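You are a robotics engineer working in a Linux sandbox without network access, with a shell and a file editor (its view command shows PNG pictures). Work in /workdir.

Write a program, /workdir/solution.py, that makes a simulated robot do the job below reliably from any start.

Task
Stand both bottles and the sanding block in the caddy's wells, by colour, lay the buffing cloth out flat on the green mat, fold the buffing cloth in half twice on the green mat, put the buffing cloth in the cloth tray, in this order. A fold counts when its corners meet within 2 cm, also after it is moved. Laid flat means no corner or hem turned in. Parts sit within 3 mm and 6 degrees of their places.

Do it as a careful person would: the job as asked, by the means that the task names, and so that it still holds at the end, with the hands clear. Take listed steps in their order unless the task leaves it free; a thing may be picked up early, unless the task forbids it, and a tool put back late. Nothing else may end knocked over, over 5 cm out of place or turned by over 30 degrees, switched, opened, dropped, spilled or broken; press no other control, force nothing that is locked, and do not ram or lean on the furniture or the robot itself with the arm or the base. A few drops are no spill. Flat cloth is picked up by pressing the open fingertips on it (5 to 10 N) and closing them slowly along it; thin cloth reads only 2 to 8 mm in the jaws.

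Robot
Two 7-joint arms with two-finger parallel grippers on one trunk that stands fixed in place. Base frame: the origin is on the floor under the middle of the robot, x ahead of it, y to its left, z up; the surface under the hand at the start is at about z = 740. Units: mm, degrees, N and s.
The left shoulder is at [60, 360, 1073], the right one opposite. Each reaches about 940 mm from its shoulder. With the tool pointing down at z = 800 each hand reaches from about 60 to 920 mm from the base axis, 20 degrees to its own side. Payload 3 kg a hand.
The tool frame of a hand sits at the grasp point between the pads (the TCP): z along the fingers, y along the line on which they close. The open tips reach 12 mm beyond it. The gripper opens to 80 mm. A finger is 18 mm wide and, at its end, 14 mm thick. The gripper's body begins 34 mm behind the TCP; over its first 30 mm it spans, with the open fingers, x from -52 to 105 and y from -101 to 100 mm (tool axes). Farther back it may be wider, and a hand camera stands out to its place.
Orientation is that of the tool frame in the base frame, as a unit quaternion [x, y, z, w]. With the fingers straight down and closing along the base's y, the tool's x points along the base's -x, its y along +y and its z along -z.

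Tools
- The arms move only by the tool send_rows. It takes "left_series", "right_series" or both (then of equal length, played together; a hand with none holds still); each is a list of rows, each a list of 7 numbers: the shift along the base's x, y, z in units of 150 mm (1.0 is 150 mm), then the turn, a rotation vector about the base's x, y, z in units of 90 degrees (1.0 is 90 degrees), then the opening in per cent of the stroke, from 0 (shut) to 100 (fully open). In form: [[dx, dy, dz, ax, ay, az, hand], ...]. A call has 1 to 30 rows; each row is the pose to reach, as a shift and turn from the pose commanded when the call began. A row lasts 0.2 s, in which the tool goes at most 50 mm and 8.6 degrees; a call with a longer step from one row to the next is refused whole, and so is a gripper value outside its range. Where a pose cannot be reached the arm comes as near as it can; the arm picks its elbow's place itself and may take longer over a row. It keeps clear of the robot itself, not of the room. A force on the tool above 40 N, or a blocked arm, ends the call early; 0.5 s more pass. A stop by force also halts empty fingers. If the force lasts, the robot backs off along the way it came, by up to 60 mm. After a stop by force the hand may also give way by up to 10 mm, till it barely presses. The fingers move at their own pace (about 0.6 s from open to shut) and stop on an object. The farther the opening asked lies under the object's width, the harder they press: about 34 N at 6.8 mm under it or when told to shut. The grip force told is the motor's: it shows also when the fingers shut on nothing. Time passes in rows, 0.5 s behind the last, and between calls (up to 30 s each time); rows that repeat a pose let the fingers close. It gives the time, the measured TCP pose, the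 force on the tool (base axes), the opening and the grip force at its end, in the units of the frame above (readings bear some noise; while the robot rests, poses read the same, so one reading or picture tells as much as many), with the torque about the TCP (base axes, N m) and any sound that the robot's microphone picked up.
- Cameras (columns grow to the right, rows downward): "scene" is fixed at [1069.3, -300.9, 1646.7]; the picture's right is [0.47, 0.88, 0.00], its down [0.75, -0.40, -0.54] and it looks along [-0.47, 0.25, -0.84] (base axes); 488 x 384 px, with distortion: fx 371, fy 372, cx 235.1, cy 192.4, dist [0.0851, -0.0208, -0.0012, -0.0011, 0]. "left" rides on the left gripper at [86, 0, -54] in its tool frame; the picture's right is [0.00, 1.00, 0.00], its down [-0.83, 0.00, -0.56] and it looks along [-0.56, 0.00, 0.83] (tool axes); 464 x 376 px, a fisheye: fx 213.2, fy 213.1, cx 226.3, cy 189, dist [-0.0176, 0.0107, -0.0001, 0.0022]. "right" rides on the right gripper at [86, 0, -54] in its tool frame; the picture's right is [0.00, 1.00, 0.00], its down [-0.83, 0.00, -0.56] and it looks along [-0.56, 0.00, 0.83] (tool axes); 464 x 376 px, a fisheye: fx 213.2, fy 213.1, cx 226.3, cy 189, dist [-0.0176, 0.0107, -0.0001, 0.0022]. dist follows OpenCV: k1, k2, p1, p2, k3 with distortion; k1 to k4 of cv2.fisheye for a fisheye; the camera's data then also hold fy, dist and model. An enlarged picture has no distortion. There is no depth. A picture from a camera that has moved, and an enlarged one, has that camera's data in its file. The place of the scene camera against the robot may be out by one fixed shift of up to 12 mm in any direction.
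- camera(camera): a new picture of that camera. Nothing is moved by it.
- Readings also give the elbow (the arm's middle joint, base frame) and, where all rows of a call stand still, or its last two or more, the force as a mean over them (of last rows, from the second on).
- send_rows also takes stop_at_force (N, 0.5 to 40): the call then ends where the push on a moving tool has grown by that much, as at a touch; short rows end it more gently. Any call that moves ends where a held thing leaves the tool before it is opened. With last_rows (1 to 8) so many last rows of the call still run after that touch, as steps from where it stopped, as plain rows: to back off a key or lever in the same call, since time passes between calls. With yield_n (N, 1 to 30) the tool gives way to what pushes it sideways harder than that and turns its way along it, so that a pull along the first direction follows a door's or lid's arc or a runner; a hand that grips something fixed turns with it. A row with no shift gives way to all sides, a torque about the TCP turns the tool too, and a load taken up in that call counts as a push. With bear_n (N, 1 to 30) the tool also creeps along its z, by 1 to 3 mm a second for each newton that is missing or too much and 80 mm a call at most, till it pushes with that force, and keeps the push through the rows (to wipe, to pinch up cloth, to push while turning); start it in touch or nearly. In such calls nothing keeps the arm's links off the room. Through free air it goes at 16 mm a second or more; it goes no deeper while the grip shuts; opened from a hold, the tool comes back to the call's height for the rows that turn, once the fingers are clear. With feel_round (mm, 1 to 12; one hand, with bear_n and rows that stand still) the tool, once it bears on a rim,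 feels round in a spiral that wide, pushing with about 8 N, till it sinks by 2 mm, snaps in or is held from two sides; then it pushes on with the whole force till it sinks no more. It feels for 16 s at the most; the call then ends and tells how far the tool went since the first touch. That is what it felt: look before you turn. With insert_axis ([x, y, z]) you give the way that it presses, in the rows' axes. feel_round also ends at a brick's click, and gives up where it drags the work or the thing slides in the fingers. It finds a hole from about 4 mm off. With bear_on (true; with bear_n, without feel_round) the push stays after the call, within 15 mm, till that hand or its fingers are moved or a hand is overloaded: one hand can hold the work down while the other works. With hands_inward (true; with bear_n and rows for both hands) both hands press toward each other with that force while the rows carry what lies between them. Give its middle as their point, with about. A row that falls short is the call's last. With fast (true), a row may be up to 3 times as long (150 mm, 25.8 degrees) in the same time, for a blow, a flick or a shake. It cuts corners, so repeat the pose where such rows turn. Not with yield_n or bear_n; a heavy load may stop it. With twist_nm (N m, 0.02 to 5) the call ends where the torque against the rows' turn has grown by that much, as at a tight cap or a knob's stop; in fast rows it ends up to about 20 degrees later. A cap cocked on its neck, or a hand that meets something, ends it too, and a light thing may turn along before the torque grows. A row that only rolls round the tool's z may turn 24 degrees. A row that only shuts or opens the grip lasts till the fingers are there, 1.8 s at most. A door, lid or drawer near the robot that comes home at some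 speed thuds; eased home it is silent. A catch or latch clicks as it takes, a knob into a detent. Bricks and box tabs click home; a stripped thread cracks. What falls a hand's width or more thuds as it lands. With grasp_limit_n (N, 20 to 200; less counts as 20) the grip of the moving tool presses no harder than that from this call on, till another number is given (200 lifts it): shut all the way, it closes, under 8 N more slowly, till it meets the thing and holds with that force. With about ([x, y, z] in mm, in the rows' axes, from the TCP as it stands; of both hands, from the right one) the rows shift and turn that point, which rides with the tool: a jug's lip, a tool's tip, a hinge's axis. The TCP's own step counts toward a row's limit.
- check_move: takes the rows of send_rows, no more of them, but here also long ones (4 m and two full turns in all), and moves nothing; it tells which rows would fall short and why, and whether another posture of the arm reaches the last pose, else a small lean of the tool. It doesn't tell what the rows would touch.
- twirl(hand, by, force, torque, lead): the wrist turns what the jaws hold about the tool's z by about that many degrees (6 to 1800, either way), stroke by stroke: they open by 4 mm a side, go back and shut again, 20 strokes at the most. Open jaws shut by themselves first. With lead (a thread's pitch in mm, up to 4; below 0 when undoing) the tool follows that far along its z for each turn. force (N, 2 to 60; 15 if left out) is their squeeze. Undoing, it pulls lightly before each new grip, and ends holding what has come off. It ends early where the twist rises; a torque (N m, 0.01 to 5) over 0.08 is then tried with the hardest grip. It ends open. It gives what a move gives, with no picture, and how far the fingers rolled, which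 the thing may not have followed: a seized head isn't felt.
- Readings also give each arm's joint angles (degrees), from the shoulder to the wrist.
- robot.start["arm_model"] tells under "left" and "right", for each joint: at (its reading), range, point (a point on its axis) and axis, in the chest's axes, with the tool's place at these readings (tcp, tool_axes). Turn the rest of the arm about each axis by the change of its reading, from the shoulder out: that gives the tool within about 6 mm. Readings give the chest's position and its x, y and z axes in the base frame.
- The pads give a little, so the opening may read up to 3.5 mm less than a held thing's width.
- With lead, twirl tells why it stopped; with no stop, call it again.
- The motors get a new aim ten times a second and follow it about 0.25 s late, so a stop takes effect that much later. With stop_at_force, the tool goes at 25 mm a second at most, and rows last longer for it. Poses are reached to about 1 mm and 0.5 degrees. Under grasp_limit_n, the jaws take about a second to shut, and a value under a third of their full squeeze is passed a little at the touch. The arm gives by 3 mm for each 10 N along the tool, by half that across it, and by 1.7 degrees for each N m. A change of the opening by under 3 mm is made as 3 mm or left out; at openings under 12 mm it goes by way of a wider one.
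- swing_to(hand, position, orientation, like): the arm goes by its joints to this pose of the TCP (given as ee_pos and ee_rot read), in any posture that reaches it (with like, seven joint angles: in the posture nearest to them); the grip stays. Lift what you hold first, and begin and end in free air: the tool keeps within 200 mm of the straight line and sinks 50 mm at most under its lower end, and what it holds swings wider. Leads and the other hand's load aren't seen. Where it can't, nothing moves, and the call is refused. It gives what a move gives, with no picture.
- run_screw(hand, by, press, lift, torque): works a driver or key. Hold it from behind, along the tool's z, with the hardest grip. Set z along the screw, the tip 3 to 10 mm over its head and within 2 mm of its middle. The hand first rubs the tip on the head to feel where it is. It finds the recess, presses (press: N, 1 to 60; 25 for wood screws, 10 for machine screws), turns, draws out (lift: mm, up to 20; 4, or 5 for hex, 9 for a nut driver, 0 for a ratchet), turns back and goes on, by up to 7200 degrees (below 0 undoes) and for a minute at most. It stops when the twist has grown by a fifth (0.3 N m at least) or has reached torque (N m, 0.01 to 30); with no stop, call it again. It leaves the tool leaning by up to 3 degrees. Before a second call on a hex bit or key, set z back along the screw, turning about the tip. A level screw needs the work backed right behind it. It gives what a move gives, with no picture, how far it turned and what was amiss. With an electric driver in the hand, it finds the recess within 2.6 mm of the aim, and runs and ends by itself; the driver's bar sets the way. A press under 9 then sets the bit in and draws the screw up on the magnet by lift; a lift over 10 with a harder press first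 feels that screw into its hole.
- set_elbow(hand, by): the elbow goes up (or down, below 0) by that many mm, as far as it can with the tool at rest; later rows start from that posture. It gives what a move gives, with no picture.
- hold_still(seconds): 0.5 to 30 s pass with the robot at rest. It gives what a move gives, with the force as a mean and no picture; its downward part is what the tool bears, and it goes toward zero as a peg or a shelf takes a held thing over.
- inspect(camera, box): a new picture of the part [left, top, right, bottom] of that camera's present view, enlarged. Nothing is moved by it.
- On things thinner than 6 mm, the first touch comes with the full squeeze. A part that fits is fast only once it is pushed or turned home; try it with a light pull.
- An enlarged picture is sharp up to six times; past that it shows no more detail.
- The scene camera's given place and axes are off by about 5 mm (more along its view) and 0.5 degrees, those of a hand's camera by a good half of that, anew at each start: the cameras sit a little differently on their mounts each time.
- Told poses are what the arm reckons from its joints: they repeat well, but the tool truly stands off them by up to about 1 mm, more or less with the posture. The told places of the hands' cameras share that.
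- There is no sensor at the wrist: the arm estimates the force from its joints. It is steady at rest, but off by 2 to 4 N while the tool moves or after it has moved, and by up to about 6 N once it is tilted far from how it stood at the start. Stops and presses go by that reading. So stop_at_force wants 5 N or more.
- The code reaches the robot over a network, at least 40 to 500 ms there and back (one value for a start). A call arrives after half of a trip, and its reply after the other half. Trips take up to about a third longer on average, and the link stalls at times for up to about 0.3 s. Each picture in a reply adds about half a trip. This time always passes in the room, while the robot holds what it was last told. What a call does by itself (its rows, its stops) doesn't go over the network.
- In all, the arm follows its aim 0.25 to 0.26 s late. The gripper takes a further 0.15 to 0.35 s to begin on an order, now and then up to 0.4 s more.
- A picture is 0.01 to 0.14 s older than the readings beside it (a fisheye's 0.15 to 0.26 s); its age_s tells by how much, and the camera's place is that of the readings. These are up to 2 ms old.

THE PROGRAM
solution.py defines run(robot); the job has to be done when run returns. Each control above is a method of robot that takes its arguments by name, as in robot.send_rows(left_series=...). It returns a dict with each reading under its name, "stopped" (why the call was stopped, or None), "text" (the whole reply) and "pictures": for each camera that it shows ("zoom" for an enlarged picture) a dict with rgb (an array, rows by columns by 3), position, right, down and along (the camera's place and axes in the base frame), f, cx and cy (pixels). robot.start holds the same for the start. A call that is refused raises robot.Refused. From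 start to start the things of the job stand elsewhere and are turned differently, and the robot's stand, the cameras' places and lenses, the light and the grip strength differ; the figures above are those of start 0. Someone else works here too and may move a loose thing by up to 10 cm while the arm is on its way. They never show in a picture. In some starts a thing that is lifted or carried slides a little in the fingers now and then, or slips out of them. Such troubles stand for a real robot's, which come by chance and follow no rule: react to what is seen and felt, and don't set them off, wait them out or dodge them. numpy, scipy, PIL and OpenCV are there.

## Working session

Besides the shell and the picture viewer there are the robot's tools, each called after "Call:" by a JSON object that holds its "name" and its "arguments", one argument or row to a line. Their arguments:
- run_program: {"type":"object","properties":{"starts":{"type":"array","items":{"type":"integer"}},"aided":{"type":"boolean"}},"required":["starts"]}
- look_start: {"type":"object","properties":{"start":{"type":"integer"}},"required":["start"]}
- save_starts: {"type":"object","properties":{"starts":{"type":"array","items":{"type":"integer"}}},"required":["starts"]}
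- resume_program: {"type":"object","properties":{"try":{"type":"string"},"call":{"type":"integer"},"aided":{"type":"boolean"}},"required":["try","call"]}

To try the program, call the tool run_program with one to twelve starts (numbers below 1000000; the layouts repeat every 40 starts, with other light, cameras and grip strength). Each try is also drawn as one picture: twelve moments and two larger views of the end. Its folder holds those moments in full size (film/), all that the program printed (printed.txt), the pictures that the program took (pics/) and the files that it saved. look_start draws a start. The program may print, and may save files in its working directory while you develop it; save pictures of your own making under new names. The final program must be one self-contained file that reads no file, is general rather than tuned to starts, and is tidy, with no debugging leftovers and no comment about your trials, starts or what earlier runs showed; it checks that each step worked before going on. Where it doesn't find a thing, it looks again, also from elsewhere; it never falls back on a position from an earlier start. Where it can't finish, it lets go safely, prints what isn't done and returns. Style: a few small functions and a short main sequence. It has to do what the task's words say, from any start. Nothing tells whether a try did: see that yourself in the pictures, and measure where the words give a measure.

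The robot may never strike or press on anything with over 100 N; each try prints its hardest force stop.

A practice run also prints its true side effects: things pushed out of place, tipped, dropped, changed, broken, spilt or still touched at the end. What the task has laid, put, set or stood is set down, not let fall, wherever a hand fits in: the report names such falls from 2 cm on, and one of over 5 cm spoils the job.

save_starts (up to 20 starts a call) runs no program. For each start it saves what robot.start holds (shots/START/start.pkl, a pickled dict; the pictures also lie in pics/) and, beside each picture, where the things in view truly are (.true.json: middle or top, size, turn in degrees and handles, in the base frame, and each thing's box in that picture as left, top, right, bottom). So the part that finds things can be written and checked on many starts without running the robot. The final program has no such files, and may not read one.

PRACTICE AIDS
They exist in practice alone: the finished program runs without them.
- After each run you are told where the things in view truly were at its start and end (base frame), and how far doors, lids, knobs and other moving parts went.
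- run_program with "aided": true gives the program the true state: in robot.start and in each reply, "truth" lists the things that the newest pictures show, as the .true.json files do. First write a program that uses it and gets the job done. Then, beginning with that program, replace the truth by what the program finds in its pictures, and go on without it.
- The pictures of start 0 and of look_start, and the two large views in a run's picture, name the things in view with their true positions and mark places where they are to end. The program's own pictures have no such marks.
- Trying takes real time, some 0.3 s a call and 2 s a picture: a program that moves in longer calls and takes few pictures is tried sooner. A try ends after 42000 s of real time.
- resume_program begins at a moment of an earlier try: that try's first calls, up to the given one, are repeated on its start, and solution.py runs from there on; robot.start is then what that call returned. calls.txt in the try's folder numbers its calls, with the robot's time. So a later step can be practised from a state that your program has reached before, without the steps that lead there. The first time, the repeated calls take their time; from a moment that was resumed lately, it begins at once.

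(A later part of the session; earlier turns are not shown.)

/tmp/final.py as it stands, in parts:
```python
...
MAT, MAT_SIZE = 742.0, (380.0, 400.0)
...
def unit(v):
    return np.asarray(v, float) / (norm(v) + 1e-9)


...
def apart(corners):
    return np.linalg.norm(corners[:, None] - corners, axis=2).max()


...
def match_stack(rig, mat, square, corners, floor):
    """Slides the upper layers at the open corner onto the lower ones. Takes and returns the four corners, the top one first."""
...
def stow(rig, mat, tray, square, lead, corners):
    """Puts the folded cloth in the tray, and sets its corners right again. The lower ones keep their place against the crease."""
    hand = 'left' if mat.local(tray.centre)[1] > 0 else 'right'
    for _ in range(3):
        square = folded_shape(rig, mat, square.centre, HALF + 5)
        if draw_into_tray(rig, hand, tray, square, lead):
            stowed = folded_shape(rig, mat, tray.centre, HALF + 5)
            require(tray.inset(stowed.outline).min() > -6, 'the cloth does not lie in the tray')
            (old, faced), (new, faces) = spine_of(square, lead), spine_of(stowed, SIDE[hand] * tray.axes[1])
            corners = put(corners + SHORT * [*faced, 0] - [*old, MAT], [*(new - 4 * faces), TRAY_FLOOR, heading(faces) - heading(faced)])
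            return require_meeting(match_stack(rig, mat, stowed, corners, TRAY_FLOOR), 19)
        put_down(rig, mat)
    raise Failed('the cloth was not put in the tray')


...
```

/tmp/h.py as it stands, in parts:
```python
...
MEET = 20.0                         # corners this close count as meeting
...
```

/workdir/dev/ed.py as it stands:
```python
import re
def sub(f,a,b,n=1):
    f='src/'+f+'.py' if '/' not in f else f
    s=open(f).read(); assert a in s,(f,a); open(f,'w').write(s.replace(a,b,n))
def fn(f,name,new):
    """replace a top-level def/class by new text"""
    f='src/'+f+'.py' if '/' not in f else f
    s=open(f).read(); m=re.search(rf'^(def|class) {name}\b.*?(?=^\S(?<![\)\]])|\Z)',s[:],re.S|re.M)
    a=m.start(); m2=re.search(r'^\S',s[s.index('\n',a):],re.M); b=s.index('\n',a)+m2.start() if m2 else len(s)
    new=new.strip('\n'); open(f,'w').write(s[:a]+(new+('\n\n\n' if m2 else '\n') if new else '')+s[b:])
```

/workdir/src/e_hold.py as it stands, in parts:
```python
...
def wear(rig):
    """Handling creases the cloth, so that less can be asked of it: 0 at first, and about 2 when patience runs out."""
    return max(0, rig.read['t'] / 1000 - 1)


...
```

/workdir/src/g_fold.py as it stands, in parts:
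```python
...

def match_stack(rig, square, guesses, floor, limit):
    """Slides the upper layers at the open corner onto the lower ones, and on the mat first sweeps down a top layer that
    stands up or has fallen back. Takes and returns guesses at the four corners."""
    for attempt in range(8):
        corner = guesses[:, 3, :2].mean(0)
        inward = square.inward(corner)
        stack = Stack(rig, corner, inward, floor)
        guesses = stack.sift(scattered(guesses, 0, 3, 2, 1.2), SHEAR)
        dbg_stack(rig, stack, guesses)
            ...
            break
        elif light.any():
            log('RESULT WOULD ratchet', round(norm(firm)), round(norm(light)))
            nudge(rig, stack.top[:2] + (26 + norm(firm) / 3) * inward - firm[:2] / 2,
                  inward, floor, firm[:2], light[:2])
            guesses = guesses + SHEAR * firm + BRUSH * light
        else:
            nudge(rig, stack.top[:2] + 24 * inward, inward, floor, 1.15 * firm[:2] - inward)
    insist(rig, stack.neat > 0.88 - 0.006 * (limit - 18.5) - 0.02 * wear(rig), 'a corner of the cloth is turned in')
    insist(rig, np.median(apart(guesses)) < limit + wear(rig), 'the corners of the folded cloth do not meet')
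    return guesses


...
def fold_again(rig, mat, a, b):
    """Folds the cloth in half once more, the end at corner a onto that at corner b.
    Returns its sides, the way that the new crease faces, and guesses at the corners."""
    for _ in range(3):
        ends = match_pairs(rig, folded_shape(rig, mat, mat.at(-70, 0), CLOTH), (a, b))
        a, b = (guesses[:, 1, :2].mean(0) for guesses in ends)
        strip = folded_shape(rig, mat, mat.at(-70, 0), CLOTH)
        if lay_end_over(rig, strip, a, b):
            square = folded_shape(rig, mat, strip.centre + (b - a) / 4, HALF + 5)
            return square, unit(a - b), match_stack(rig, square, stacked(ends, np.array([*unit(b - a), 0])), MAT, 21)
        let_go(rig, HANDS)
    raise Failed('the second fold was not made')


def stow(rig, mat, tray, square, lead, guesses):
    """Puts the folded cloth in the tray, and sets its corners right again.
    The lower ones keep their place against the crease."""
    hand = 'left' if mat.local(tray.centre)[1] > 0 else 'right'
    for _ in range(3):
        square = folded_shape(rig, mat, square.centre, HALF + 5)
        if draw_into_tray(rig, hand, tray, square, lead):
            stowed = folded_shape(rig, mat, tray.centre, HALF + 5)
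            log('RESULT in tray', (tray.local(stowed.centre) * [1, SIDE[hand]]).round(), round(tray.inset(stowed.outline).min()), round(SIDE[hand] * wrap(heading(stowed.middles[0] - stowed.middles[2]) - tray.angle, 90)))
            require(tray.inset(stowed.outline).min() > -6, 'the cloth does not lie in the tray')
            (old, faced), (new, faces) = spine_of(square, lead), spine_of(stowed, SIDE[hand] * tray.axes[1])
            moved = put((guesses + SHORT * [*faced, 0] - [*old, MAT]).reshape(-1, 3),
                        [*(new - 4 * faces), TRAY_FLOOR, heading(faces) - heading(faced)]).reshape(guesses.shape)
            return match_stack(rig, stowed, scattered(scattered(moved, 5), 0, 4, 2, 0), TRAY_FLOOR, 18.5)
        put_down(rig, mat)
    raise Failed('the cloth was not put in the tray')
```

```bash
cd /workdir && cat src/f_spread.py; ls runs | tail -30
```

```text
# ---------------------------------------------------------------- spreading the cloth

TIP_GAP = 56.0          # opening for a pinch at a point of the outline
HEM_GAP, HEM_DEPTH = 38.0, 1.3      # scoop at a hem
END = 16                # from a corner to the middle of a scoop, along the hem
SPARE = 42              # the same for a whole hem: a grip would leave the corners curled
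WIDTH = CLOTH - 2 * SPARE


class Hem:
    """A straight stretch of the outline that begins at a corner, with the two points at which it would be lifted.
    The side runs anticlockwise if sense is 1."""

    def __init__(self, side, sense, length, whole, cost):
        self.holds = a, b = side[[SPARE, length - SPARE] if whole else [END, length - (END if length > 110 else 8)]]
        self.tip, self.whole, self.cost, self.spots = side[0], whole, cost, None
        self.middle, self.width, self.inward = (a + b) / 2, norm(b - a), sense * left_of(unit(b - a))
        self.angle = 90 + wrap(heading(b - a) - 90, 180)
        self.facing = np.sign(-self.inward @ left_of(way(self.angle)))


def likely_hems(view, quad):
    """The sides of a cloth that is nearly open; else the straight edges that cast little shadow, unlike folds."""
    if quad.matches(CLOTH - 6, CLOTH - 6, 32):
        for i in range(4):
            a, b = quad.corners[i - 1], quad.corners[i]
            length = int(norm(b - a))
            side = view.outline[np.linalg.norm(np.linspace(a, b, length)[:, None] - view.outline, axis=2).argmin(1)]
            yield Hem(side, 1, length, True, 60 + 2 * (CLOTH - length + norm(side[0] - a) + norm(side[-1] - b)))
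    for corner, k in itertools.product(view.corners, (0, 1)):
        side = corner.sides[k]
        far = min(view.corners, key=lambda c: norm(c.tip - side[:int(CLOTH)][-1]))
        span = norm(far.tip - corner.tip)
        bulge = np.abs((side[:int(span) + 1] - corner.tip) @ left_of(unit(far.tip - corner.tip))).max()
        whole = CLOTH - 24 < span < CLOTH + 12 and bulge < 16
        length = int(span) if whole else min(corner.lengths[k], int(CLOTH))
        light = corner.lights[k][8:max(length - 15, 25)].mean()
        if length >= 100 and light > 0.885 and (corner.doubt < 60 or length > 200):
            cost = 0.6 * (CLOTH - length) + 1500 * max(0, 0.95 - light) + corner.doubt + (far.doubt if whole else 80)
            yield Hem(side, 1 - 2 * k, length, whole, cost)


def trailing_hems(view, held):
    """The two edges, straight or not, at the corner that trailed behind when the cloth was drawn out to this point."""
    corner = max(view.corners, key=lambda c: norm(c.tip - held))
    for k, length in itertools.product((0, 1), (115, 145, 175)):
        side = corner.sides[k]
        bulge = np.abs((side[:length] - corner.tip) @ left_of(unit(side[length] - corner.tip))).max()
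        shade = 1 - corner.lights[k][8:length - 15].mean()
        cost = 200 + 2 * bulge + 200 * shade + 1.5 * max(0, 380 - norm(corner.tip - held))
        yield Hem(side, 1 - 2 * k, length, False, cost)


def step_cost(mat, points):
    """What it costs to have fingertips slide where they could catch the mat's edge."""
    return np.interp(mat.inset(points), (-60, -42, 12, 28), (0, 40, 40, 0)).sum()


def hem_grasp(mat, obstacles, middle, inward, width):
    """The cost and the poses, if any, of a scoop with both hands at a hem; they tilt along it where that helps."""
    angle, best = 90 + wrap(heading(inward), 180), (200, None)
    for tilt in (0, 7, -7, 16, -16, 26, -26):
        if best[0] > 25 + abs(tilt):
            spots = pair_poses(middle + (HEM_GAP - SHY) * inward, MAT + 15, angle, width, tilt * way(angle))
            cost = max(strain({h: scooping(q, inward, HEM_DEPTH, gap) for h, q in spots.items()}, obstacles, True)
                       for gap in (HEM_GAP, 0))
            best = (cost + abs(tilt), spots) if cost < min(130, best[0] - abs(tilt)) else best
    return best[0] + step_cost(mat, [middle + s * width / 2 * way(angle) for s in (1, -1)]), best[1]


def hem_options(mat, view, obstacles, held):
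    trailing = () if held is None else trailing_hems(view, held)
    for hem in itertools.chain(likely_hems(view, Quad(view.outline)), trailing):
        cost, hem.spots = hem_grasp(mat, obstacles, hem.middle, hem.inward, hem.width)
        if hem.spots:
            yield cost + hem.cost, hem


def trail_stations(centre, lead, angle, drag, width):
    """Lays a cloth that hangs by its hem, from the lower edge on. Dragging that edge unrolls what is tucked in."""
    return [pair_poses(centre + run * lead, MAT + z, angle, width) for run, z in
            ((-150 - drag, 320), (-150 - drag, 285), (-125 - drag, 255), (112, 22))]


def overhang(mat, centre, angle, size):
    """How far a rectangle of cloth would stick out over the mat's edge; below zero it lies within."""
    return -mat.inset(put(box_body(*size, 0, 0), [*centre, 0, angle])[:, :2]).min()


def edge_cost(mat, centre, angle):
    return np.interp(overhang(mat, centre, angle, (CLOTH, CLOTH)), (-40, -10, 10, 100), (0, 25, 130, 300))


def easiest_lay(lays, width, obstacles):
    return min(lays, key=lambda lay: lay[0] + sum(strain(s, obstacles) for s in trail_stations(*lay[1], width)[::3]))[1]


def next_hem_cost(mat, obstacles, centre, out):
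    """How hard it would be to take the hem on one side of a cloth that lies open round a point."""
    aside = np.abs(mat.local(put(box_body(CLOTH, CLOTH, 0, 0), [*centre, 0, heading(out)])[:, :2])[:, 1]).max()
    return (1.5 * hem_grasp(mat, obstacles, centre + (HALF + 10) * out, -out, WIDTH)[0] + max(0, aside - 200)
            + 0.1 * norm(centre - mat.centre))


def square_lays(mat, hem):
    """Ways to lay the cloth out on the mat by a whole hem, which leads the way that it faces."""
    angles = mat.angle + np.arange(30, 151, 15)
    for angle, u, v, drag in itertools.product(angles, (0, -15, -30), (-35, 0, 35), (10, 35, 70)):
        if 40 < angle < 140:
            cost = edge_cost(mat, mat.at(u, v), angle) + 0.5 * (70 - drag)
            yield cost, (mat.at(u, v), hem.facing * left_of(way(angle)), angle, drag)


def outward_lays(mat, obstacles, hem):
    """Ways to lay a whole hem away from the robot, so that the opposite hem can be taken next."""
    angles = mat.angle + np.array([75, 90, 105])
    for angle, u, v in itertools.product(angles, (0, -15, -35, -110, -140), (-50, -25, 0, 25, 50)):
        cost = next_hem_cost(mat, obstacles, mat.at(u, v), way(angle + 90)) + edge_cost(mat, mat.at(u, v), angle)
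        yield cost + (600 if hem.facing > 0 else 120), (mat.at(u, v), way(angle - 90), angle, 70)


def slanting_lays(mat, obstacles, hem):
    """Ways to lay the cloth by part of a hem, so that the held corner's other hem can be taken next."""
    for angle, u, v in itertools.product((38, 52, 128, 142), (0, -50, -100, -140), (-40, 0, 40)):
        out = way(angle) * np.sign((hem.holds[0] - hem.middle) @ way(hem.angle))
        cost = next_hem_cost(mat, obstacles, mat.at(u, v), out)
        centre = mat.at(u, v) + (HALF - norm(hem.tip - hem.middle)) * out
        for side in (1, -1):
            yield cost + 40 * (side != hem.facing), (centre, side * left_of(way(angle)), angle, 25)


def trail_by_hem(rig, hem, centre, lead, angle, drag):
    """Scoops up a hem at two points, lifts the cloth clear and lays it down again."""
    lift = [pair_poses(hem.middle + 60 * hem.inward, MAT + 150, hem.angle, hem.width),
            *swing(hem.middle + 90 * hem.inward, hem.angle, centre - (150 + drag) * lead, angle, MAT + 320, hem.width)]
    return (quick_scoop(rig, hem.spots, hem.inward, HEM_DEPTH, HEM_GAP) and carry(rig, lift, step=35, hold=5)
            and carry(rig, trail_stations(centre, lead, angle, drag, hem.width)[1:]))


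def lane_cost(mat, obstacles, centre, angle):
    """How hard it would be to take the hems that may show once the cloth is drawn out along a line."""
    cost = 2 * max(0, np.abs(mat.local([centre + s * 200 * way(angle) for s in (1, -1)])[:, 1]).max() - 185)
    cost += 4 * max(0, 125 - np.linalg.norm(obstacles - [*(centre + 180 * way(angle)), MAT + 90], axis=1).min())
    hems = (-190, 45, 130, 0.4), (190, 165, CLOTH, 0.2)
    for side, (run, slant, length, chance) in itertools.product((1, -1), hems):
        along = way(angle + side * slant)
        middle = centre + run * way(angle) + length / 2 * along
        cost += chance * hem_grasp(mat, obstacles, middle, side * np.sign(run) * left_of(along),
                                   min(length - 2 * END, WIDTH))[0]
    return cost + 0.1 * norm(centre - mat.centre)


def pinch_points(view, tray, folded, sideways):
    """Places for a pinch at the corners of the outline, with the way inward and a cost; far and thin corners cost
    least. A folded cloth, or one in the tray, is pinched well inside, which takes its top layer and spares the tray."""
    for c in view.corners:
        inset = np.clip(20 / np.tan(np.radians(c.sharpness / 2)), 20, 35) if sideways else 22
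        xy = c.tip + (62 if folded or tray.inset(c.tip) > 0 else inset) * c.inward
        cost = max(0, c.sharpness - 90) - norm(c.tip - view.centre) - 300 * np.mean(c.light)
        yield xy, c.inward, cost + 100 * max(0, 48 - abs(tray.inset(xy)))


def tip_options(mat, points, obstacles, lane, variant):
    """Ways to lift the cloth by one point of its outline and to draw it along a lane, so that its farthest corner
    trails behind. The variants differ in how it is pinched and how it is turned as it hangs."""
    lead = way(lane[1])
    start = lane[0] - 210 * lead
    for (xy, inward, extra), hand, flip in itertools.product(points, HANDS, (0, 180)):
        turn = flip + 90 * (variant % 2)
        yaw = yaw_for(hand, xy, heading(inward) + turn)
        spots = (resting(pose(xy, 0, yaw, tilt * way(yaw), TIP_GAP), MAT) for tilt in (0, 20, -20))
        cost, spot = min(((awkwardness(hand, q, obstacles) + norm(q[4:6]), q) for q in spots), key=first)
        top = pose(start, MAT + 440, yaw_for(hand, lane[0], heading(-lead) + turn + 55 * (variant // 2 % 3)), gap=0)
        path = [changed(spot, xy=xy + 60 * inward, z=MAT + 260, gap=0), top, changed(top, z=top[2] - 45),
                changed(top, xy=start + 50 * lead, z=top[2] - 85), changed(top, xy=start + 390 * lead, z=MAT + 35)]
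        cost += sum(strain({hand: q}, obstacles) + max(0, -SIDE[hand] * q[1] - 100) for q in path[1::3])
        yield cost + extra + step_cost(mat, [xy]), (hand, spot, path)


def trail_by_tip(rig, hand, spot, path):
    stations = [{hand: q} for q in path]
    return pinch(rig, {hand: spot}, 10) and carry(rig, stations[:2], step=45, hold=5) and carry(rig, stations[2:])


def nearly_flat(mat, quad):
    return quad.matches(CLOTH - 10, CLOTH - 10, 36) and mat.inset(quad.middles).min() > -15


def lies_flat(mat, view, slack):
    quad, on_mat = Quad(view.outline), np.mean(mat.inset(view.plan.points[view.mask.ravel(), :2]) > 0)
    return (on_mat > 0.965 and view.area / CLOTH ** 2 > 0.965 - 0.015 * slack
            and quad.matches(CLOTH, CLOTH, 14 + 3 * slack) and quad.blunt < 10.5 + 1.7 * slack)


def rolled_edges(view, quad):
    """The curled corners and rolled hems of an open cloth: a point of the edge and the way inward for each."""
    curls, distances = view.curls(), np.linalg.norm(quad.corners[:, None] - view.outline, axis=2)
    found = [(c, quad.inward(c)) for c, d in zip(quad.corners, distances)
             if d.min() > 8 and curls[d < d.min() + 14].max() > 0.17]
    for i in np.argsort(-curls)[:np.sum(curls > 0.2)]:
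        middle = min(quad.middles, key=lambda m: norm(m - view.outline[i]))
        inward = unit(quad.centre - middle)
        edge = middle + np.clip((view.outline[i] - middle) @ left_of(inward), 26 - HALF, HALF - 26) * left_of(inward)
        if all(norm(edge - other) > 60 for other, _ in found):
            found.append((edge, inward))
    return found[:4]


def slack_lines(view, quad):
    """The lines across an open cloth that waves have shortened most: by how much, and their two ends."""
    lines = []
    for k, share in itertools.product((0, 1), (0.09, 0.5, 0.91)):
        c = np.roll(quad.corners, k, axis=0)
        a, b = (view.outline[np.linalg.norm(view.outline - p, axis=1).argmin()]
                for p in c[[0, 3]] + share * (c[[1, 2]] - c[[0, 3]]))
        lines.append((CLOTH - norm(b - a), a, b))
    log('  slack', [round(line[0]) for line in lines])
    return [line for line in sorted(lines, key=first, reverse=True)[:3] if line[0] > 7]


def unroll_edges(rig, view, quad):
    edges = rolled_edges(view, quad)
    for edge, inward in edges:
        smooth(rig, edge, inward, HEM_DEPTH)
    return edges


def draw_out_waves(rig, view, quad):
    lines = slack_lines(view, quad)
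    for slack, a, b in lines:
        for end, inward in ((a, unit(b - a)), (b, unit(a - b))):
            nudge(rig, end + 24 * inward, inward, MAT, -min(slack + 3, 22) * inward)
    return lines


def smooth_out(rig, mat, tray, view):
    """Mends the small flaws of a cloth that is nearly flat. Returns a new view of it."""
    for turn, mend in enumerate((unroll_edges, draw_out_waves) * 2):
        quad = Quad(view.outline)
        tucked_under = quad.blunt > 13.5 + 1.7 * wear(rig)
        if not nearly_flat(mat, quad) or turn > 1 and (tucked_under or lies_flat(mat, view, wear(rig) / 2)):
            break
        dbg_smooth(rig, view, quad)
        if mend(rig, view, quad):
            view = find_cloth(rig, mat, tray)
            dbg(rig, 'topc', view)
    return view


def spread_cloth(rig, mat, tray, corner=None):
    """Lifts and lays the cloth till it lies flat on the mat. A folded cloth is first taken at its open corner.
    Returns its sides."""
    obstacles = rig.obstacles
    lanes = sorted(((mat.at(u, v), mat.angle + turn) for u in (0, -60, -120, -170) for v in (-50, 0, 50)
                    for turn in range(-90, 91, 30)), key=lambda lane: lane_cost(mat, obstacles, *lane))
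    missed, drawn_to, by_tip, by_hem, by_whole = [], None, 0, 0, 0

    def penalty(xy):
        astray = norm(xy[:2] - corner) if folded else 0
        return 170 * sum(norm(xy[:2] - m[:2]) < 45 for m in missed) + 9 * astray

    for attempt in itertools.count():
        require(rig.read['t'] < GIVE_UP, 'the cloth does not lie flat')
        require(len(missed) < 16, 'the cloth cannot be lifted')
        view = find_cloth(rig, mat, tray)
        dbg(rig, 'top', view)
        view = smooth_out(rig, mat, tray, view)
        dbg_round(rig)
        if lies_flat(mat, view, wear(rig) + attempt / 25):
            return Quad(view.outline)
        folded = corner is not None and not attempt and view.area < 0.6 * CLOTH ** 2
        cost, hem = min(((c + penalty(h.middle), h) for c, h in hem_options(mat, view, obstacles, drawn_to)),
                        key=first, default=(np.inf, None))
        by_hem += 1
        if (folded or tray.inset(view.outline).max() > 25 or cost > 330 + 5 * attempt
                or by_hem > (16 if view.area > 0.8 * CLOTH ** 2 else 3)):
            lane, points = lanes[by_tip % 3], pinch_points(view, tray, folded, by_tip % 2)
            hand, spot, path = min(tip_options(mat, points, obstacles, lane, by_tip),
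                                   key=lambda o: o[0] + penalty(o[1][1]))[1]
            log('  -> tip', '.', mat.local(lane[0]).round(), round(lane[1] - mat.angle))
            done, place, by_tip, by_hem, by_whole = trail_by_tip(rig, hand, spot, path), spot, by_tip + 1, 0, 0
        else:
            if nearly_flat(mat, Quad(view.outline)):      # what smoothing has not mended lies underneath
                hem.facing, by_whole = -hem.facing, 0
            by_whole = (by_whole + 1) % 3 if hem.whole else 0
            lays = slanting_lays(mat, obstacles, hem)
            if by_whole:
                lays = itertools.chain(square_lays(mat, hem), outward_lays(mat, obstacles, hem))
            lay = easiest_lay(lays, hem.width, obstacles)
            log('  ->', ('slant', 'SQUARE', 'SQUARE')[by_whole], f'{cost:.0f}w{hem.width:.0f}', hem.middle.round(), round(hem.angle), mat.local(lay[0]).round(), round(heading(lay[1])), round(lay[2]), lay[3])
            done, place = trail_by_hem(rig, hem, *lay), hem.middle
        held = [rig.pos(h)[:2] for h in HANDS if rig.aim[h][6] < 1]
        if done:
            let_go(rig, [h for h in HANDS if rig.aim[h][6] < 1])
        drawn_to = held[0] if done and by_hem == 0 else None
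        missed = (held if by_hem == 0 and by_tip % 4 != 1 else []) if done else missed + [place]
        put_down(rig, mat)
197_start176
197_start177
197_start178
197_start179
198_start166
198_start168
198_start172
198_start176
198_start201
198_start203
198_start204
198_start205
198_start209
198_start210
198_start211
198_start215
199_start248
199_start251
200_start20
200_start21
200_start22
200_start23
200_start24
200_start25
200_start26
200_start27
200_start28
200_start29
200_start30
200_start31
```

```bash
cd /workdir && cat src/c2_parts.py; for d in runs/200_*; do echo == $d; cat $d/printed.txt; tail -1 $d/calls.txt | cut -c1-60; done
```

```text
# ---------------------------------------------------------------- filling the caddy

PLAY = 22.0             # by which the open fingers are wider than a part
SKIM = 10.0             # room under a part that is carried over the bench
SLIDE = 21.0            # the same over things: a part may slide that far in the fingers


def holding(hand, shape, place, yaw, tilt, depth):
    """The pose that holds a part at a place; the fingers tilt about the line on which they close."""
    width = shape.size[1 if shape.round or abs(wrap(yaw - place[3], 180)) < 45 else 0]
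    return pose(place, place[2] + shape.top - depth, yaw_for(hand, place, yaw), tilt * way(yaw), width + PLAY)


def easiest(hand, poses, obstacles, failed):
    return min(((awkwardness(hand, q, obstacles) + 40 * sum(norm(q - f) < 15 for f in failed), q) for q in poses),
               key=first)


def best_grasp(hand, part, seat, obstacles):
    """The cost and the two poses of the best way to take a part and to seat it."""
    shape, options = part.shape, []
    grips = [(range(0, 360, 15), d) for d in (28, 21)] if shape.round else [((0, 180), 9), ((90, 270), 9)]
    for tilt in (0, -12, 12, -24, 24, -36, 36, -45, -54):
        if options and min(o[0] for o in options) < abs(tilt) / 3:
            break
        for rank, (turns, depth) in enumerate(grips):
            (to_take, take), (to_give, give) = (
                easiest(hand, [holding(hand, shape, p, p[3] + turn, tilt, depth) for turn in turns],
                        obstacles, part.failed)
                for p in (part.place, seat))
            options.append((to_take + to_give + abs(tilt) / 3 + 8 * rank, take, give))
    return min(options, key=lambda o: o[0])


def surroundings(part, parts, caddy, clutter, seated=()):
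    """Points over all that stands round a part, with some of the others thought of as seated."""
    others = [p for p in parts if p is not part]
    return np.vstack([clutter] + [put(p.sleeve[1::2], caddy) for p in others]
                     + [put(p.shape.skin, p.seat(caddy) if p in seated else p.place) for p in others])


def next_part(hand, parts, loose, caddy, clutter):
    """Picks the order that leaves the hand most room. Returns its first part with its cost and poses."""
    orders = [[(p, frozenset(order[:i])) for i, p in enumerate(order)] for order in itertools.permutations(loose)]
    plans = {(p, done): best_grasp(hand, p, p.seat(caddy), surroundings(p, parts, caddy, clutter, done))
             for p, done in set(itertools.chain(*orders))}
    order = min(orders, key=lambda steps: sum(plans[s][0] for s in steps))
    log('order', [(s[0].name, round(plans[s][0])) for s in order])
    return (order[0][0], *plans[order[0]])


def grips(rig, hand, q):
    """Whether the fingers press on a thing as wide as the one that a pose was made for."""
    return abs(rig.opening(hand) + 1 - (q[6] - PLAY)) < 5 and rig.read[hand + '_gripper_force'] > 8


def take_part(rig, hand, mat, part, q):
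    """Hovers over a part, makes sure that it is still there, and grips it."""
    rig.move({hand: [changed(q, z=BENCH + 290), changed(q, z=BENCH + 180)]})
    if not rig.move({hand: [changed(q, z=BENCH + part.shape.top + 28)]}, hold=2, exact=True, stop_at_force=12):
        cam = picture(rig, hand)
        score, place = fit_part(cam, part_mask(cam, part.colour, mat), part.shape, part.place)
        turn = 0 if part.shape.round else place[3] - part.place[3]
        log('hover', part.name, (place - part.place).round(1), round(score, 2), q.round())
        dbg_pic(rig, 'hover')
        q = changed(q, xy=put(q[:3] - part.place[:3], [*place[:3], turn])[:2], yaw=q[3] + turn,
                    lean=q[4:6] @ way(q[3]) * way(q[3] + turn))
        if (score > 0.5 and norm(place[:2] - part.place[:2]) < 14
                and not rig.move({hand: [q]}, step=20, exact=True, stop_at_force=10)):
            rig.grip([hand], [q[6] - PLAY + 4, 0, 0])
            log('grip', rig.opening(hand), rig.read[hand + '_gripper_force'], rig.pos(hand))
            if grips(rig, hand, q):
                return True
            rig.grip([hand], [q[6]])
    part.failed.append(q)
    rig.rise(hand, BENCH + 180)
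    return False


def headroom(q, radius, obstacles):
    """How far a hand, with a part of this radius under it, has to be lifted to clear everything."""
    under = obstacles[np.linalg.norm(obstacles[:, :2] - q[:2], axis=1) < radius + 12, 2]
    lift = max([SKIM, *(under - BENCH + SLIDE)])
    while lift < 130 and clearance(changed(q, z=q[2] + lift, gap=q[6] - PLAY), obstacles) < 9:
        lift += 12
    return min(lift, 150)


def carry_way(radius, start, goal, vias, obstacles):
    """Poses that carry a part by way of some points, no higher than what is in the way calls for."""
    corners = np.array([start[:2], *vias, goal[:2]])
    run = np.r_[0, np.cumsum(np.linalg.norm(np.diff(corners, axis=0), axis=1))]
    turns = np.array([(q[3], q[4:6] @ way(q[3])) for q in (start, goal)])
    count, foot = 3 + int(max(norm(turns[1] - turns[0]) / 7, run[-1] / 22)), min(start[2], goal[2])
    path = [pose([np.interp(t, run, c) for c in corners.T], foot, yaw, tilt * way(yaw), goal[6])
            for t, (yaw, tilt) in zip(np.linspace(0, run[-1], count), np.linspace(*turns, count))]
    lifts = [headroom(q, radius, obstacles) for q in path]
    return [changed(q, z=foot + lift, gap=0) for q, lift in zip(path, ndimage.maximum_filter1d(lifts, 3))]


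def take_back(rig, hand, path, start):
    """Carries a part, if it is still held, back along its path and sets it down where it was taken."""
    if rig.opening(hand) > 15:
        reached = np.argmin([norm(q - rig.measured(hand, 0)) for q in path])
        rig.move({hand: [changed(q, z=q[2] + SLIDE) for q in path[reached::-1]]}, step=28, exact=True)
        rig.move({hand: [start]}, step=5, exact=True, stop_at_force=8)


def lower_part(rig, hand, goal):
    """Lowers the held part till it stands. If it meets a rim, tries to either side and then feels round for the hole.
    Tells whether it went down; only one that met no rim may end high, as it may have slid in the fingers."""
    def height():
        return rig.pos(hand)[2] - goal[2]

    above = changed(goal, z=goal[2] + 20 + SLIDE, gap=0)
    if rig.move({hand: [above]}, step=20, exact=True) or not grips(rig, hand, goal):
        return False
    rig.move({hand: [changed(goal, z=goal[2] - 2, gap=0)]}, step=3, exact=True, stop_at_force=7)
    log('seat', (rig.pos(hand) - goal[:3]).round(1), rig.read[hand + '_ft_force'])
    met_rim = height() > 13
    for shift in (3.5, -3.5, 0):
        if 2 < height() < (22 if shift else 13) and grips(rig, hand, goal):
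            q = changed(rig.measured(hand, 0), z=rig.pos(hand)[2] + 3)
            aside = changed(q, xy=goal[:2] + shift * way(goal[3])) if height() > 13 else q
            rig.move({hand: [q, aside]}, step=3, exact=True)
            rig.move({hand: [changed(aside, z=goal[2] - 2)]}, step=2,
                     exact=True, stop_at_force=7 if height() > 16 else 14)
            log('pushed', (rig.pos(hand) - goal[:3]).round(1))
    if 13 < height() < 26 and grips(rig, hand, goal):
        rig.grip([hand], [0] * 3, bear_n=10, feel_round=6, insert_axis=[0, 0, -1])
        log('felt', (rig.pos(hand) - goal[:3]).round(1))
    return height() <= (2.5 if met_rim else 13)


def release_part(rig, hand, q):
    rig.grip([hand], [min(max(rig.opening(hand), q[6] - PLAY - 3) + 16, 80)])
    rig.rise(hand, max(rig.pos(hand)[2], BENCH + 170))


def seat_part(rig, hand, mat, part, take, give, obstacles):
    """Takes a part into its well from the side. One that has slid in the fingers or will not go in is stood back
    on the bench. Tells whether it was held all the way."""
    if not take_part(rig, hand, mat, part, take):
        return False
    start, gate = rig.aim[hand], give[:2] + 75 * np.sign(mat.local(give[:2])[1]) * mat.axes[1]
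    detour, radius = 90 * left_of(unit(gate - start[:2])), np.linalg.norm(part.shape.body[:, :2], axis=1).max()
    path = min((carry_way(radius, start, give, vias, obstacles) for vias in
                ([], [gate], *([(start[:2] + gate) / 2 + k * detour, gate] for k in (-1, 1)))),
               key=lambda poses: sum(q[2] - start[2] + 10 for q in poses))
    stopped = rig.move({hand: path}, step=28, exact=True)
    log('carried', [int(q[2] - start[2]) for q in path], rig.opening(hand))
    if stopped or not grips(rig, hand, give) or not lower_part(rig, hand, give):
        take_back(rig, hand, path, start)
    kept = grips(rig, hand, give)
    release_part(rig, hand, give)
    return kept


def ways_up(hand, mat, shape, place, obstacles):
    """Costs and poses for taking a fallen part near its top and setting it down upright."""
    xy = place[:2] + (shape.size[0] / 2 - 9) * way(place[3])
    low, high = shape.top / 2 if len(shape.pieces) > 1 else shape.top - 9, shape.size[0] - 9
    spots = [xy] + [s for s in (xy + 60 * way(a) for a in range(0, 360, 60))
                    if np.linalg.norm(obstacles[:, :2] - s, axis=1).min() > 55 and mat.inset(s) < -20]
    for flip, tilt in itertools.product((1, -1), (10, 20, 28, 36, 45)):
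        yaw, gap = place[3] + 90 - 90 * flip, shape.size[1] + PLAY
        after = flip * min(90 - tilt, 62 if high < 50 else 80)
        take = pose(xy, BENCH + low, yaw_for(hand, xy, yaw), -flip * tilt * way(yaw), gap)
        gives = [pose(s, BENCH + high + 1, yaw_for(hand, s, a), after * way(a), gap)
                 for s in spots for a in heading(flip * outward(hand, s)) + np.arange(-60, 61, 20)]
        cost, give = min(((awkwardness(hand, q, obstacles)
                           + max(0, stretch(hand, changed(q, lean=(0, 0))) - ARM_SPAN + 30), q)
                          for q in gives), key=first)
        yield cost + awkwardness(hand, take, obstacles) + 90 - tilt - 0.7 * abs(after), take, give


def shove(rig, part, away, obstacles):
    """Pushes a fallen part this way from behind or, where the fingers do not fit in there, slides it by its top."""
    xy, top, rig.obstacles = part.place[:2], BENCH + part.shape.top, obstacles
    behind = xy + (((put(part.shape.skin, part.place)[:, :2] - xy) @ away).min() - 24) * away
    if not nudge(rig, behind, away, top - 26, 35 * away, 25 * away):
        nudge(rig, xy - 6 * away, away, top - 7, 35 * away)
    rig.obstacles = NOTHING
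    park(rig)


def stand_up(rig, hand, mat, part, obstacles):
    """Turns a fallen part upright. Where the hand has no room for that, slides it toward a better place instead."""
    def best(shift):
        return min(ways_up(hand, mat, part.shape, part.place + [*shift, 0, 0], obstacles), key=first)

    cost, take, give = best((0, 0))
    log('stand up', round(cost), take.round(), give.round())
    if cost > 200:
        shove(rig, part, min(map(way, range(0, 360, 45)), key=lambda w: best(35 * w)[0]), obstacles)
    elif take_part(rig, hand, mat, part, take):
        start = rig.aim[hand]
        path = carry_way(part.shape.size[0], changed(start, z=give[2] + 12),
                         changed(give, z=give[2] + 12), [], obstacles)
        if rig.move({hand: path}, step=28, exact=True):
            take_back(rig, hand, path, start)
        else:
            rig.move({hand: [changed(give, z=give[2] - 3, gap=0)]}, step=5, exact=True, stop_at_force=6)
        log('stood', [int(q[2] - give[2]) for q in path], (rig.pos(hand) - give[:3]).round())
        release_part(rig, hand, give)


def fill_caddy(rig, mat, tray):
    """Stands the three parts in their wells. Returns points all over the filled caddy."""
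    side = -np.sign(mat.local(tray.centre)[1])
    hand, around = 'left' if side > 0 else 'right', mat.at(0, side * 310)
    parts = make_parts()
    loose, seen, misses, calibrated = parts, set(), 0, False
    for attempt in range(24):
        cam = look_over_parts(rig, hand, around, misses + sum(len(p.failed) for p in loose) % 3)
        dbg_pic(rig, 'wide')
        caddy = spot_caddy(cam, parts, around)
        misses += 1
        if misses > 7:
            break
        if caddy is None:
            continue
        around = (mat.at(0, side * 330) + caddy[:2]) / 2
        if not calibrated:
            calibrated = calibrate(rig, hand, parts, caddy)
            cam = remounted(cam, rig.mount[hand])
        caddy, loose = check_caddy(rig, hand, parts, caddy)
        sleeves = np.vstack([put(p.sleeve[1::2], caddy) for p in parts])
        if not loose:
            return np.vstack([put(p.shape.skin, p.place) for p in parts] + [sleeves])
        seen |= {p for p in loose if p not in seen and spot_part(cam, p, caddy, mat, 0.6 if misses < 4 else 0.52)}
        if not seen.issuperset(loose):
            continue
        seen, misses, clutter = set(), 0, spot_clutter(cam, caddy, mat)
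        if parts[0] in loose and parts[0].upset:
            find_block_top(rig, hand, parts[0], attempt < 16)
        rig.settle(hand, ELBOW_IN)
        fallen, upright = ([p for p in loose if p.shape.fallen == state] for state in (True, False))
        part, cost, take, give = next_part(hand, parts, upright, caddy, clutter) if upright else [np.inf] * 4
        if fallen and cost > 100:
            part = fallen[attempt % len(fallen)]
        obstacles = np.vstack([surroundings(part, parts, caddy, clutter), sleeves])
        if part.shape.fallen:
            stand_up(rig, hand, mat, part, obstacles)
        else:
            part.upset |= not seat_part(rig, hand, mat, part, take, give, obstacles)
    raise Failed('not in the caddy: ' + ', '.join(p.name for p in loose))
== runs/200_start20
445 1076.5 s send_rows
== runs/200_start21
636 1489.5 s send_rows
== runs/200_start22
Spreading the cloth anew: the cloth is not folded in half.
Spreading the cloth anew: the corners of the first fold do not meet.
1092 2675.0 s swing_to
== runs/200_start23
315 690.1 s send_rows
== runs/200_start24
Spreading the cloth anew: a corner of the cloth is turned in.
835 2132.5 s send_rows
== runs/200_start25
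356 822.4 s send_rows
== runs/200_start26
Not done: folding and stowing the cloth (it lies in the tray, but its corners do not seem to meet).
1366 3456.4 s send_rows
== runs/200_start27
Spreading the cloth anew: the corners of the folded cloth do not meet.
941 2062.8 s swing_to
== runs/200_start28
Spreading the cloth anew: the corners of the folded cloth do not meet.
1137 2675.7 s send_rows
== runs/200_start29
411 963.0 s send_rows
== runs/200_start30
Not done: filling the caddy; folding and stowing the cloth (not in the caddy: polish bottle).
326 766.6 s send_rows
== runs/200_start31
Spreading the cloth anew: the corners of the folded cloth do not meet.
Spreading the cloth anew: a corner of the cloth is turned in.
1902 4503.5 s swing_to
```

```bash
cd /workdir && python3 - <<'EOF'
import sys
sys.path.insert(0,'dev')
from ed import *
f='src/g_fold.py'
import inspect
print(inspect.getsource(sub))
EOF
cat dev/final.py
```

```text
def sub(f,a,b,n=1):
    f='src/'+f+'.py' if '/' not in f else f
    s=open(f).read(); assert a in s,(f,a); open(f,'w').write(s.replace(a,b,n))

"""strip the debugging statements and write solution.py"""
import ast,glob,re,sys
s=''.join(open(f).read() for f in sorted(glob.glob('src/[a-y]*.py')))
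L=s.split('\n'); drop=set(i for i,l in enumerate(L) if l.rstrip().endswith('# DBG'))
for n in ast.walk(ast.parse(s)):
    if isinstance(n,ast.Expr) and isinstance(n.value,ast.Call) and isinstance(n.value.func,ast.Name) and re.match(r'(log|dbg\w*|snap)$',n.value.func.id):
        drop|=set(range(n.lineno-1,n.end_lineno))
s='\n'.join(l for i,l in enumerate(L) if i not in drop).rstrip()+'\n'
out=sys.argv[1] if len(sys.argv)>1 else 'solution.py'
open(out,'w').write(s); t=ast.parse(s)
assert not re.search(r'dbg|DBG|Spy|[^.]log\(|truth|\.calls',s), re.findall(r'.*(?:dbg|DBG|Spy|[^.]log\(|truth|\.calls).*',s)
used={n.id for n in ast.walk(t) if isinstance(n,ast.Name) and isinstance(n.ctx,ast.Load)}|{n.attr for n in ast.walk(t) if isinstance(n,ast.Attribute) and isinstance(n.ctx,ast.Load)}
import builtins
defined=set(dir(builtins))|{n.name for n in ast.walk(t) if isinstance(n,(ast.FunctionDef,ast.ClassDef,ast.ExceptHandler))}|{n.id for n in ast.walk(t) if isinstance(n,ast.Name) and isinstance(n.ctx,ast.Store)}|{n.arg for n in ast.walk(t) if isinstance(n,ast.arg)}|{a.asname or a.name for n in ast.walk(t) if isinstance(n,(ast.Import,ast.ImportFrom)) for a in n.names}
print('undefined',{n.id for n in ast.walk(t) if isinstance(n,ast.Name)}-defined)
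print('unused',sorted(x for x in (defined-set(dir(builtins))|{n.attr for n in ast.walk(t) if isinstance(n,ast.Attribute) and isinstance(n.ctx,ast.Store)})-used if x))
for f in ast.walk(t):
    if isinstance(f,ast.FunctionDef):
        st={n.id for n in ast.walk(f) if isinstance(n,ast.Name) and isinstance(n.ctx,ast.Store)}|{a.arg for a in f.args.args}
        ld={n.id for n in ast.walk(f) if isinstance(n,ast.Name) and isinstance(n.ctx,ast.Load)}
        if st-ld-{'_','self'}: print('  ',f.name,st-ld-{'_','self'})
print(len(s.split('\n')),'lines; over 130:',sum(len(l)>130 for l in s.split('\n')))
```

```bash
cd /workdir && python3 - <<'EOF'
import sys
sys.path.insert(0,'dev')
from ed import *
sub('g_fold',"def match_stack(rig, square, guesses, floor, limit):","def match_stack(rig, square, guesses, floor):")
sub('g_fold',"stack.neat > 0.88 - 0.006 * (limit - 18.5) - 0.02 * wear(rig)","stack.neat > 0.865 - 0.02 * wear(rig)")
sub('g_fold',"np.median(apart(guesses)) < limit + wear(rig)","np.median(apart(guesses)) < MEET + 1 + wear(rig)")
sub('g_fold',"np.array([*unit(b - a), 0])), MAT, 21)","np.array([*unit(b - a), 0])), MAT)")
sub('g_fold',"TRAY_FLOOR, 18.5)","TRAY_FLOOR)")
EOF
python3 dev/final.py old/final_v3.py; ls dev | tr '\n' ' '; cat dev/b.sh; cat dev/q.py; ls runs/200_start27 runs/198_start166 | head -40; nproc
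```

```text
undefined set()
unused ['_', '__init__']
2100 lines; over 130: 0
Q.pkl Q2.pkl an.py b.sh base.py col.py cs.py cz.py dbg.py dg.py dup.py e1.py e10.py e2.py e3.py e4.py e5.py e6.py e7.py e8.py e9.py ed.py f1.py f2.py f3.py f4.py f5.py f6.py f7.py f8.py f9.py final.py flats.txt g1.py g2.py g3.py g4.py g5.py g6.py g7.py g8.py g_fold_old.txt g_fold_tent.py h1.py h2.py h3.py h4.py h5.py h6.py h7.py h8.py h9.py i1.py i2.py j1.py j2.py j3.py j4.py j5.py j6.py j7.py j8.py k1.py k2.py k3.py k4.py k5.py k6.py k7.py k8.py k9.py l.sh l1.txt m0.py m1.png m1.py m2.png m2.py m3.py m4.py m5.py m6.py m7.py meas.py mont.py ms.py n0.py n1.py n2.py n3.py n4.py n5.py o1.py o2.py o3.py ord.py p2.py p3.py p4.py pe.py pp.py q.py r.sh s.sh s2.sh s3.sh seq.py slips.py sp.sh stall.py t1.py t10.py t11.py t12.py t13.py t14.py t15.py t16.py t17.py t18.py t19.py t2.py t3.py t4.py t5.py t6.py t7.py t8.py t9.py tab.py tab2.py tr.py u1.py u2.py u3.py u4.py u5.py u6.py u7.py u8.py u9.py v1.py v2.py v3.py v4.py vo.py vp.py vq.py vs.py vt.py vtop.py vz.py w1.py w2.py wrap.py x1.py x2.py x3.py x4.py x5.py y.sh y1.py y2.py z.sh z1.py z10.py z2.py z3.py z4.py z5.py z6.py z7.py z8.py z9.py #!/bin/bash
cd /workdir; cat $(ls src/[a-y]*.py) dev/dbg.py "$@" > solution.py; python3 -c "import solution"
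python3 dev/dup.py

def begin(robot,m=None):
    robot=Spy(robot); rig=Rig(robot); robot.rig=rig
    t=truth(robot.start,'green mat'); mat=Rect(t['top'],wrap(t['yaw'],90),MAT_SIZE); rig.mat_dbg=(mat.centre,mat.angle,mat.size)
    t=truth(robot.start,'cloth tray','top'); rig.tray=Rect(t['top'],t['yaw'],(210,210)); robot.keep(robot.start); rig.obstacles=fake_obstacles(rig,mat,rig.tray)
    return rig,mat
def fake_obstacles(rig,mat,tray):
    T=rig.robot.T; parts=make_parts(); sd=-np.sign(mat.local(tray.centre)[1]); caddy=np.array([*mat.at(-70*sd,270*sd),BENCH,mat.angle+90+90*sd])
    P=[put(p.shape.skin,p.seat(caddy)) for p in parts]+[put(p.shape.skin,[*T[p.name]['centre'][:2],BENCH,T[p.name]['yaw']]) for p in parts if p.name in T]
    P.append([[*tray.at(*p),TRAY_RIM] for t in np.linspace(-105,105,15) for e in (-105,105) for p in ((t,e),(e,t))])
    return np.vstack(P)
def state(rig,mat,name,xy=None,half=200):
    v=see_cloth(rig,mat,mat.at(-50,0) if xy is None else xy,half); dbg(rig,name,v); return Quad(v.outline)
def dbg_side(rig,xy,half=90):
    hand=nearer_hand(xy); _n[0]+=1; cv2.imwrite(f'd{_n[0]:02d}_s.png',picture(rig,hand,put(box_body(2*half,2*half,0,25),[*xy,MAT,0]))['rgb'][::-1,::-1,::-1])
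def stack(rig,e,o):
    C=corners(rig)[rig.order]; return ' '.join(f'{(c-C[0])[:2]@e:.0f},{(c-C[0])[:2]@o:.0f},{c[2]-C[0][2]:.0f}' for c in C[1:])+f' => {spread_of(rig)}'
def dbg_stack(rig,S,G):
    cams,corner,inward,floor=S.dbg,S.origin[:2],-S.axes[1,:2],S.origin[2]
    _n[0]+=1; C=corners(rig); side=rig.side; e,o=(way(heading(-inward)+s*side*45) for s in (1,-1))
    near=np.linalg.norm(C[:,:2]-corner,axis=1)<130; kind='tray' if floor>MAT else 'square' if near.sum()>2 else 'strip'
    if kind=='strip':
        e,o=(e,o) if o[0]<e[0] else (-o,e); top=list(rig.top); low=[i for i in range(4) if i not in top]; f=lambda i:C[i,:2]@e
        rig.order=[max(low,key=f),max(top,key=f),min(top,key=f),min(low,key=f)]
    O=rig.order; ids=O if kind!='strip' else O[:2] if near[O[0]] else O[:1:-1]; base=C[ids[0]]
    F=lambda c:f'{(c-base)[:2]@e:.0f},{(c-base)[:2]@o:.0f},{c[2]-base[2]:.0f}'
    pickle.dump(dict(cams=cams,cam=cams[1],c=corner,inward=inward,C=C,order=O,ids=ids,floor=floor,e=e,o=o),open(f'c{_n[0]:03d}_{kind}.pkl','wb'))
    E=np.linalg.norm(G.mean(0)-C[list(ids)][::-1],axis=1); err=''.join(f' e{n}{v:.0f}' for n,v in zip('tshb' if len(E)>2 else 'tb',E) if v>7)
    log('RESULT',kind+('' if kind!='strip' else 'B' if ids[0]==O[0] else 'A'),' '.join(F(C[i]) for i in ids[1:])+(' =%d/%d~%.0f'%(*spread_of(rig),np.median(apart(G))) if kind!='strip' else '')+(f' n{100*S.neat:.0f}' if S.neat<(0.93 if kind!='strip' else 0.85) else '')+err,'@',rig.robot.calls)
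def cycle(rig,mat,tray,sheet):
    side=rig.side=int(np.sign(mat.local(tray.centre)[1])); rig.top=np.argsort(corners(rig)[:,0])[:2]
    ends=fold_once(rig,mat,sheet,side); rig.open_corner=ends[1][0,:2]
    square,lead=fold_again(rig,mat,ends); rig.open_corner=tray.at(-70,-70*side)
    stow(rig,mat,tray,square,lead); log('RESULT DONE',spread_of(rig))
BUDGET=3400
class TimeUp(Failed): pass
def dbg_flat(rig,mat,sheet,side):
    rig.side=side; rig.top=np.argsort(corners(rig)[:,:2]@(sheet.middles[1]-sheet.middles[3]))[:2]
    log('RESULT flat',np.round(sheet.spans),round(sheet.blunt),round(sheet.ragged),rig.truth_cloth['lies_open'],rig.truth_cloth['top_z'],'call',rig.robot.calls,'real',round(time.time()-_T0))
def dbg_done(rig):
    log('RESULT DONE',spread_of(rig),'real',round(time.time()-_T0))
def dbg_failed(rig,problem):
    log('RESULT FAILED',problem,'real',round(time.time()-_T0))
    if time.time()-_T0>BUDGET: raise Failed('time')
def dbg_ridge(rig,mat,strip,away): log('RESULT ridge @',rig.robot.calls)
def dbg_clamp(rig,away):
    snap(rig,min(HANDS,key=lambda h:rig.pos(h)[:2]@away),'clamp',45); log('RESULT clamp',[rig.opening(h) for h in HANDS],'@',rig.robot.calls)
def dbg_round(rig):
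    if time.time()-_T0>BUDGET+900: raise Failed('time')
def dbg_smooth(rig,view,quad):
    if view is not rig.__dict__.get('seen_view'): rig.seen_view=view; log('RESULT smooth',len(rolled_edges(view,quad)),f'curl {view.curls().max():.2f} area {view.area/CLOTH**2:.3f}',round(quad.blunt),round(quad.ragged),rig.truth_cloth['lies_open'],rig.truth_cloth['top_z'],f'd{_n[0]}','@',rig.robot.calls)
def dbg_end(rig,hand,e,name):
    snap(rig,hand,name,70); o=left_of(e)*np.sign(e[1]); log('RESULT',name,stack(rig,e,o).split(' =>')[0]+('' if name not in('spine','laid') else f' w{rig.opening(hand)}'))
def dbg_tips(rig,view,tips):
    _n[0]+=1; p=view.plan; im=p.rgb[:,:,::-1].copy(); px=lambda k:tuple(((np.array(k[:2])-p.origin)/p.grain).astype(int).tolist())
    for i,c in zip(rig.order,((0,0,255),(0,255,255),(255,128,0),(255,0,255))): cv2.circle(im,px(corners(rig)[i]),2,c,1)
    for t in tips: cv2.drawMarker(im,px(t),(255,255,255),0,5)
    cv2.imwrite(f'd{_n[0]:02d}_tips.png',im[50:-50,50:-50])
def dbg_think(rig,c,shift):
    C=corners(rig)[rig.order[::-1]]; E=(c-C)[:,:2]; E=E-np.median(E,0)
    log('RESULT think',f'{apart(c[:,:2]):.0f}/{apart(c):.0f}',' '.join(f'e{"tshb"[i]}{norm(E[i]):.0f}' for i in range(4) if norm(E[i])>6))
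def dbg_look(rig,e,name):
    rig.robot.camera(camera='scene'); o=left_of(e)*np.sign(e[1]); log('RESULT',name,stack(rig,e,o).split(' =>')[0])
def dbg_curl(rig,S):
    _n[0]+=1; C=corners(rig); k=np.linalg.norm(C-S.origin,axis=1).argmin()
    pickle.dump(dict(cams=S.dbg,c=S.origin[:2],inward=-S.axes[1,:2],C=C,ids=[k],floor=MAT),open(f'k{_n[0]:03d}_flat.pkl','wb'))
    log('RESULT curl',f'{k}:{C[k,2]-743:.0f}~{S.curl:.0f}','@',rig.robot.calls)
runs/198_start166:
c041_strip.pkl
c042_strip.pkl
c043_strip.pkl
c044_strip.pkl
c049_square.pkl
c050_square.pkl
c051_square.pkl
c056_tray.pkl
c057_tray.pkl
c058_tray.pkl
calls.txt
d16_top.pkl
d17_top.pkl
d18_top.pkl
d19_top.pkl
d20_top.pkl
d21_topc.pkl
d22_topc.pkl
d23_top.pkl
d24_top.pkl
d25_top.pkl
d26_top.pkl
d27_top.pkl
d28_top.pkl
d29_top.pkl
d30_top.pkl
d31_top.pkl
d32_top.pkl
d33_top.pkl
d34_top.pkl
d35_top.pkl
d36_top.pkl
d37_top.pkl
d38_topc.pkl
d39_topc.pkl
d40_s.pkl
d45_s.pkl
d46_shut.png
d47_up.png
2
```

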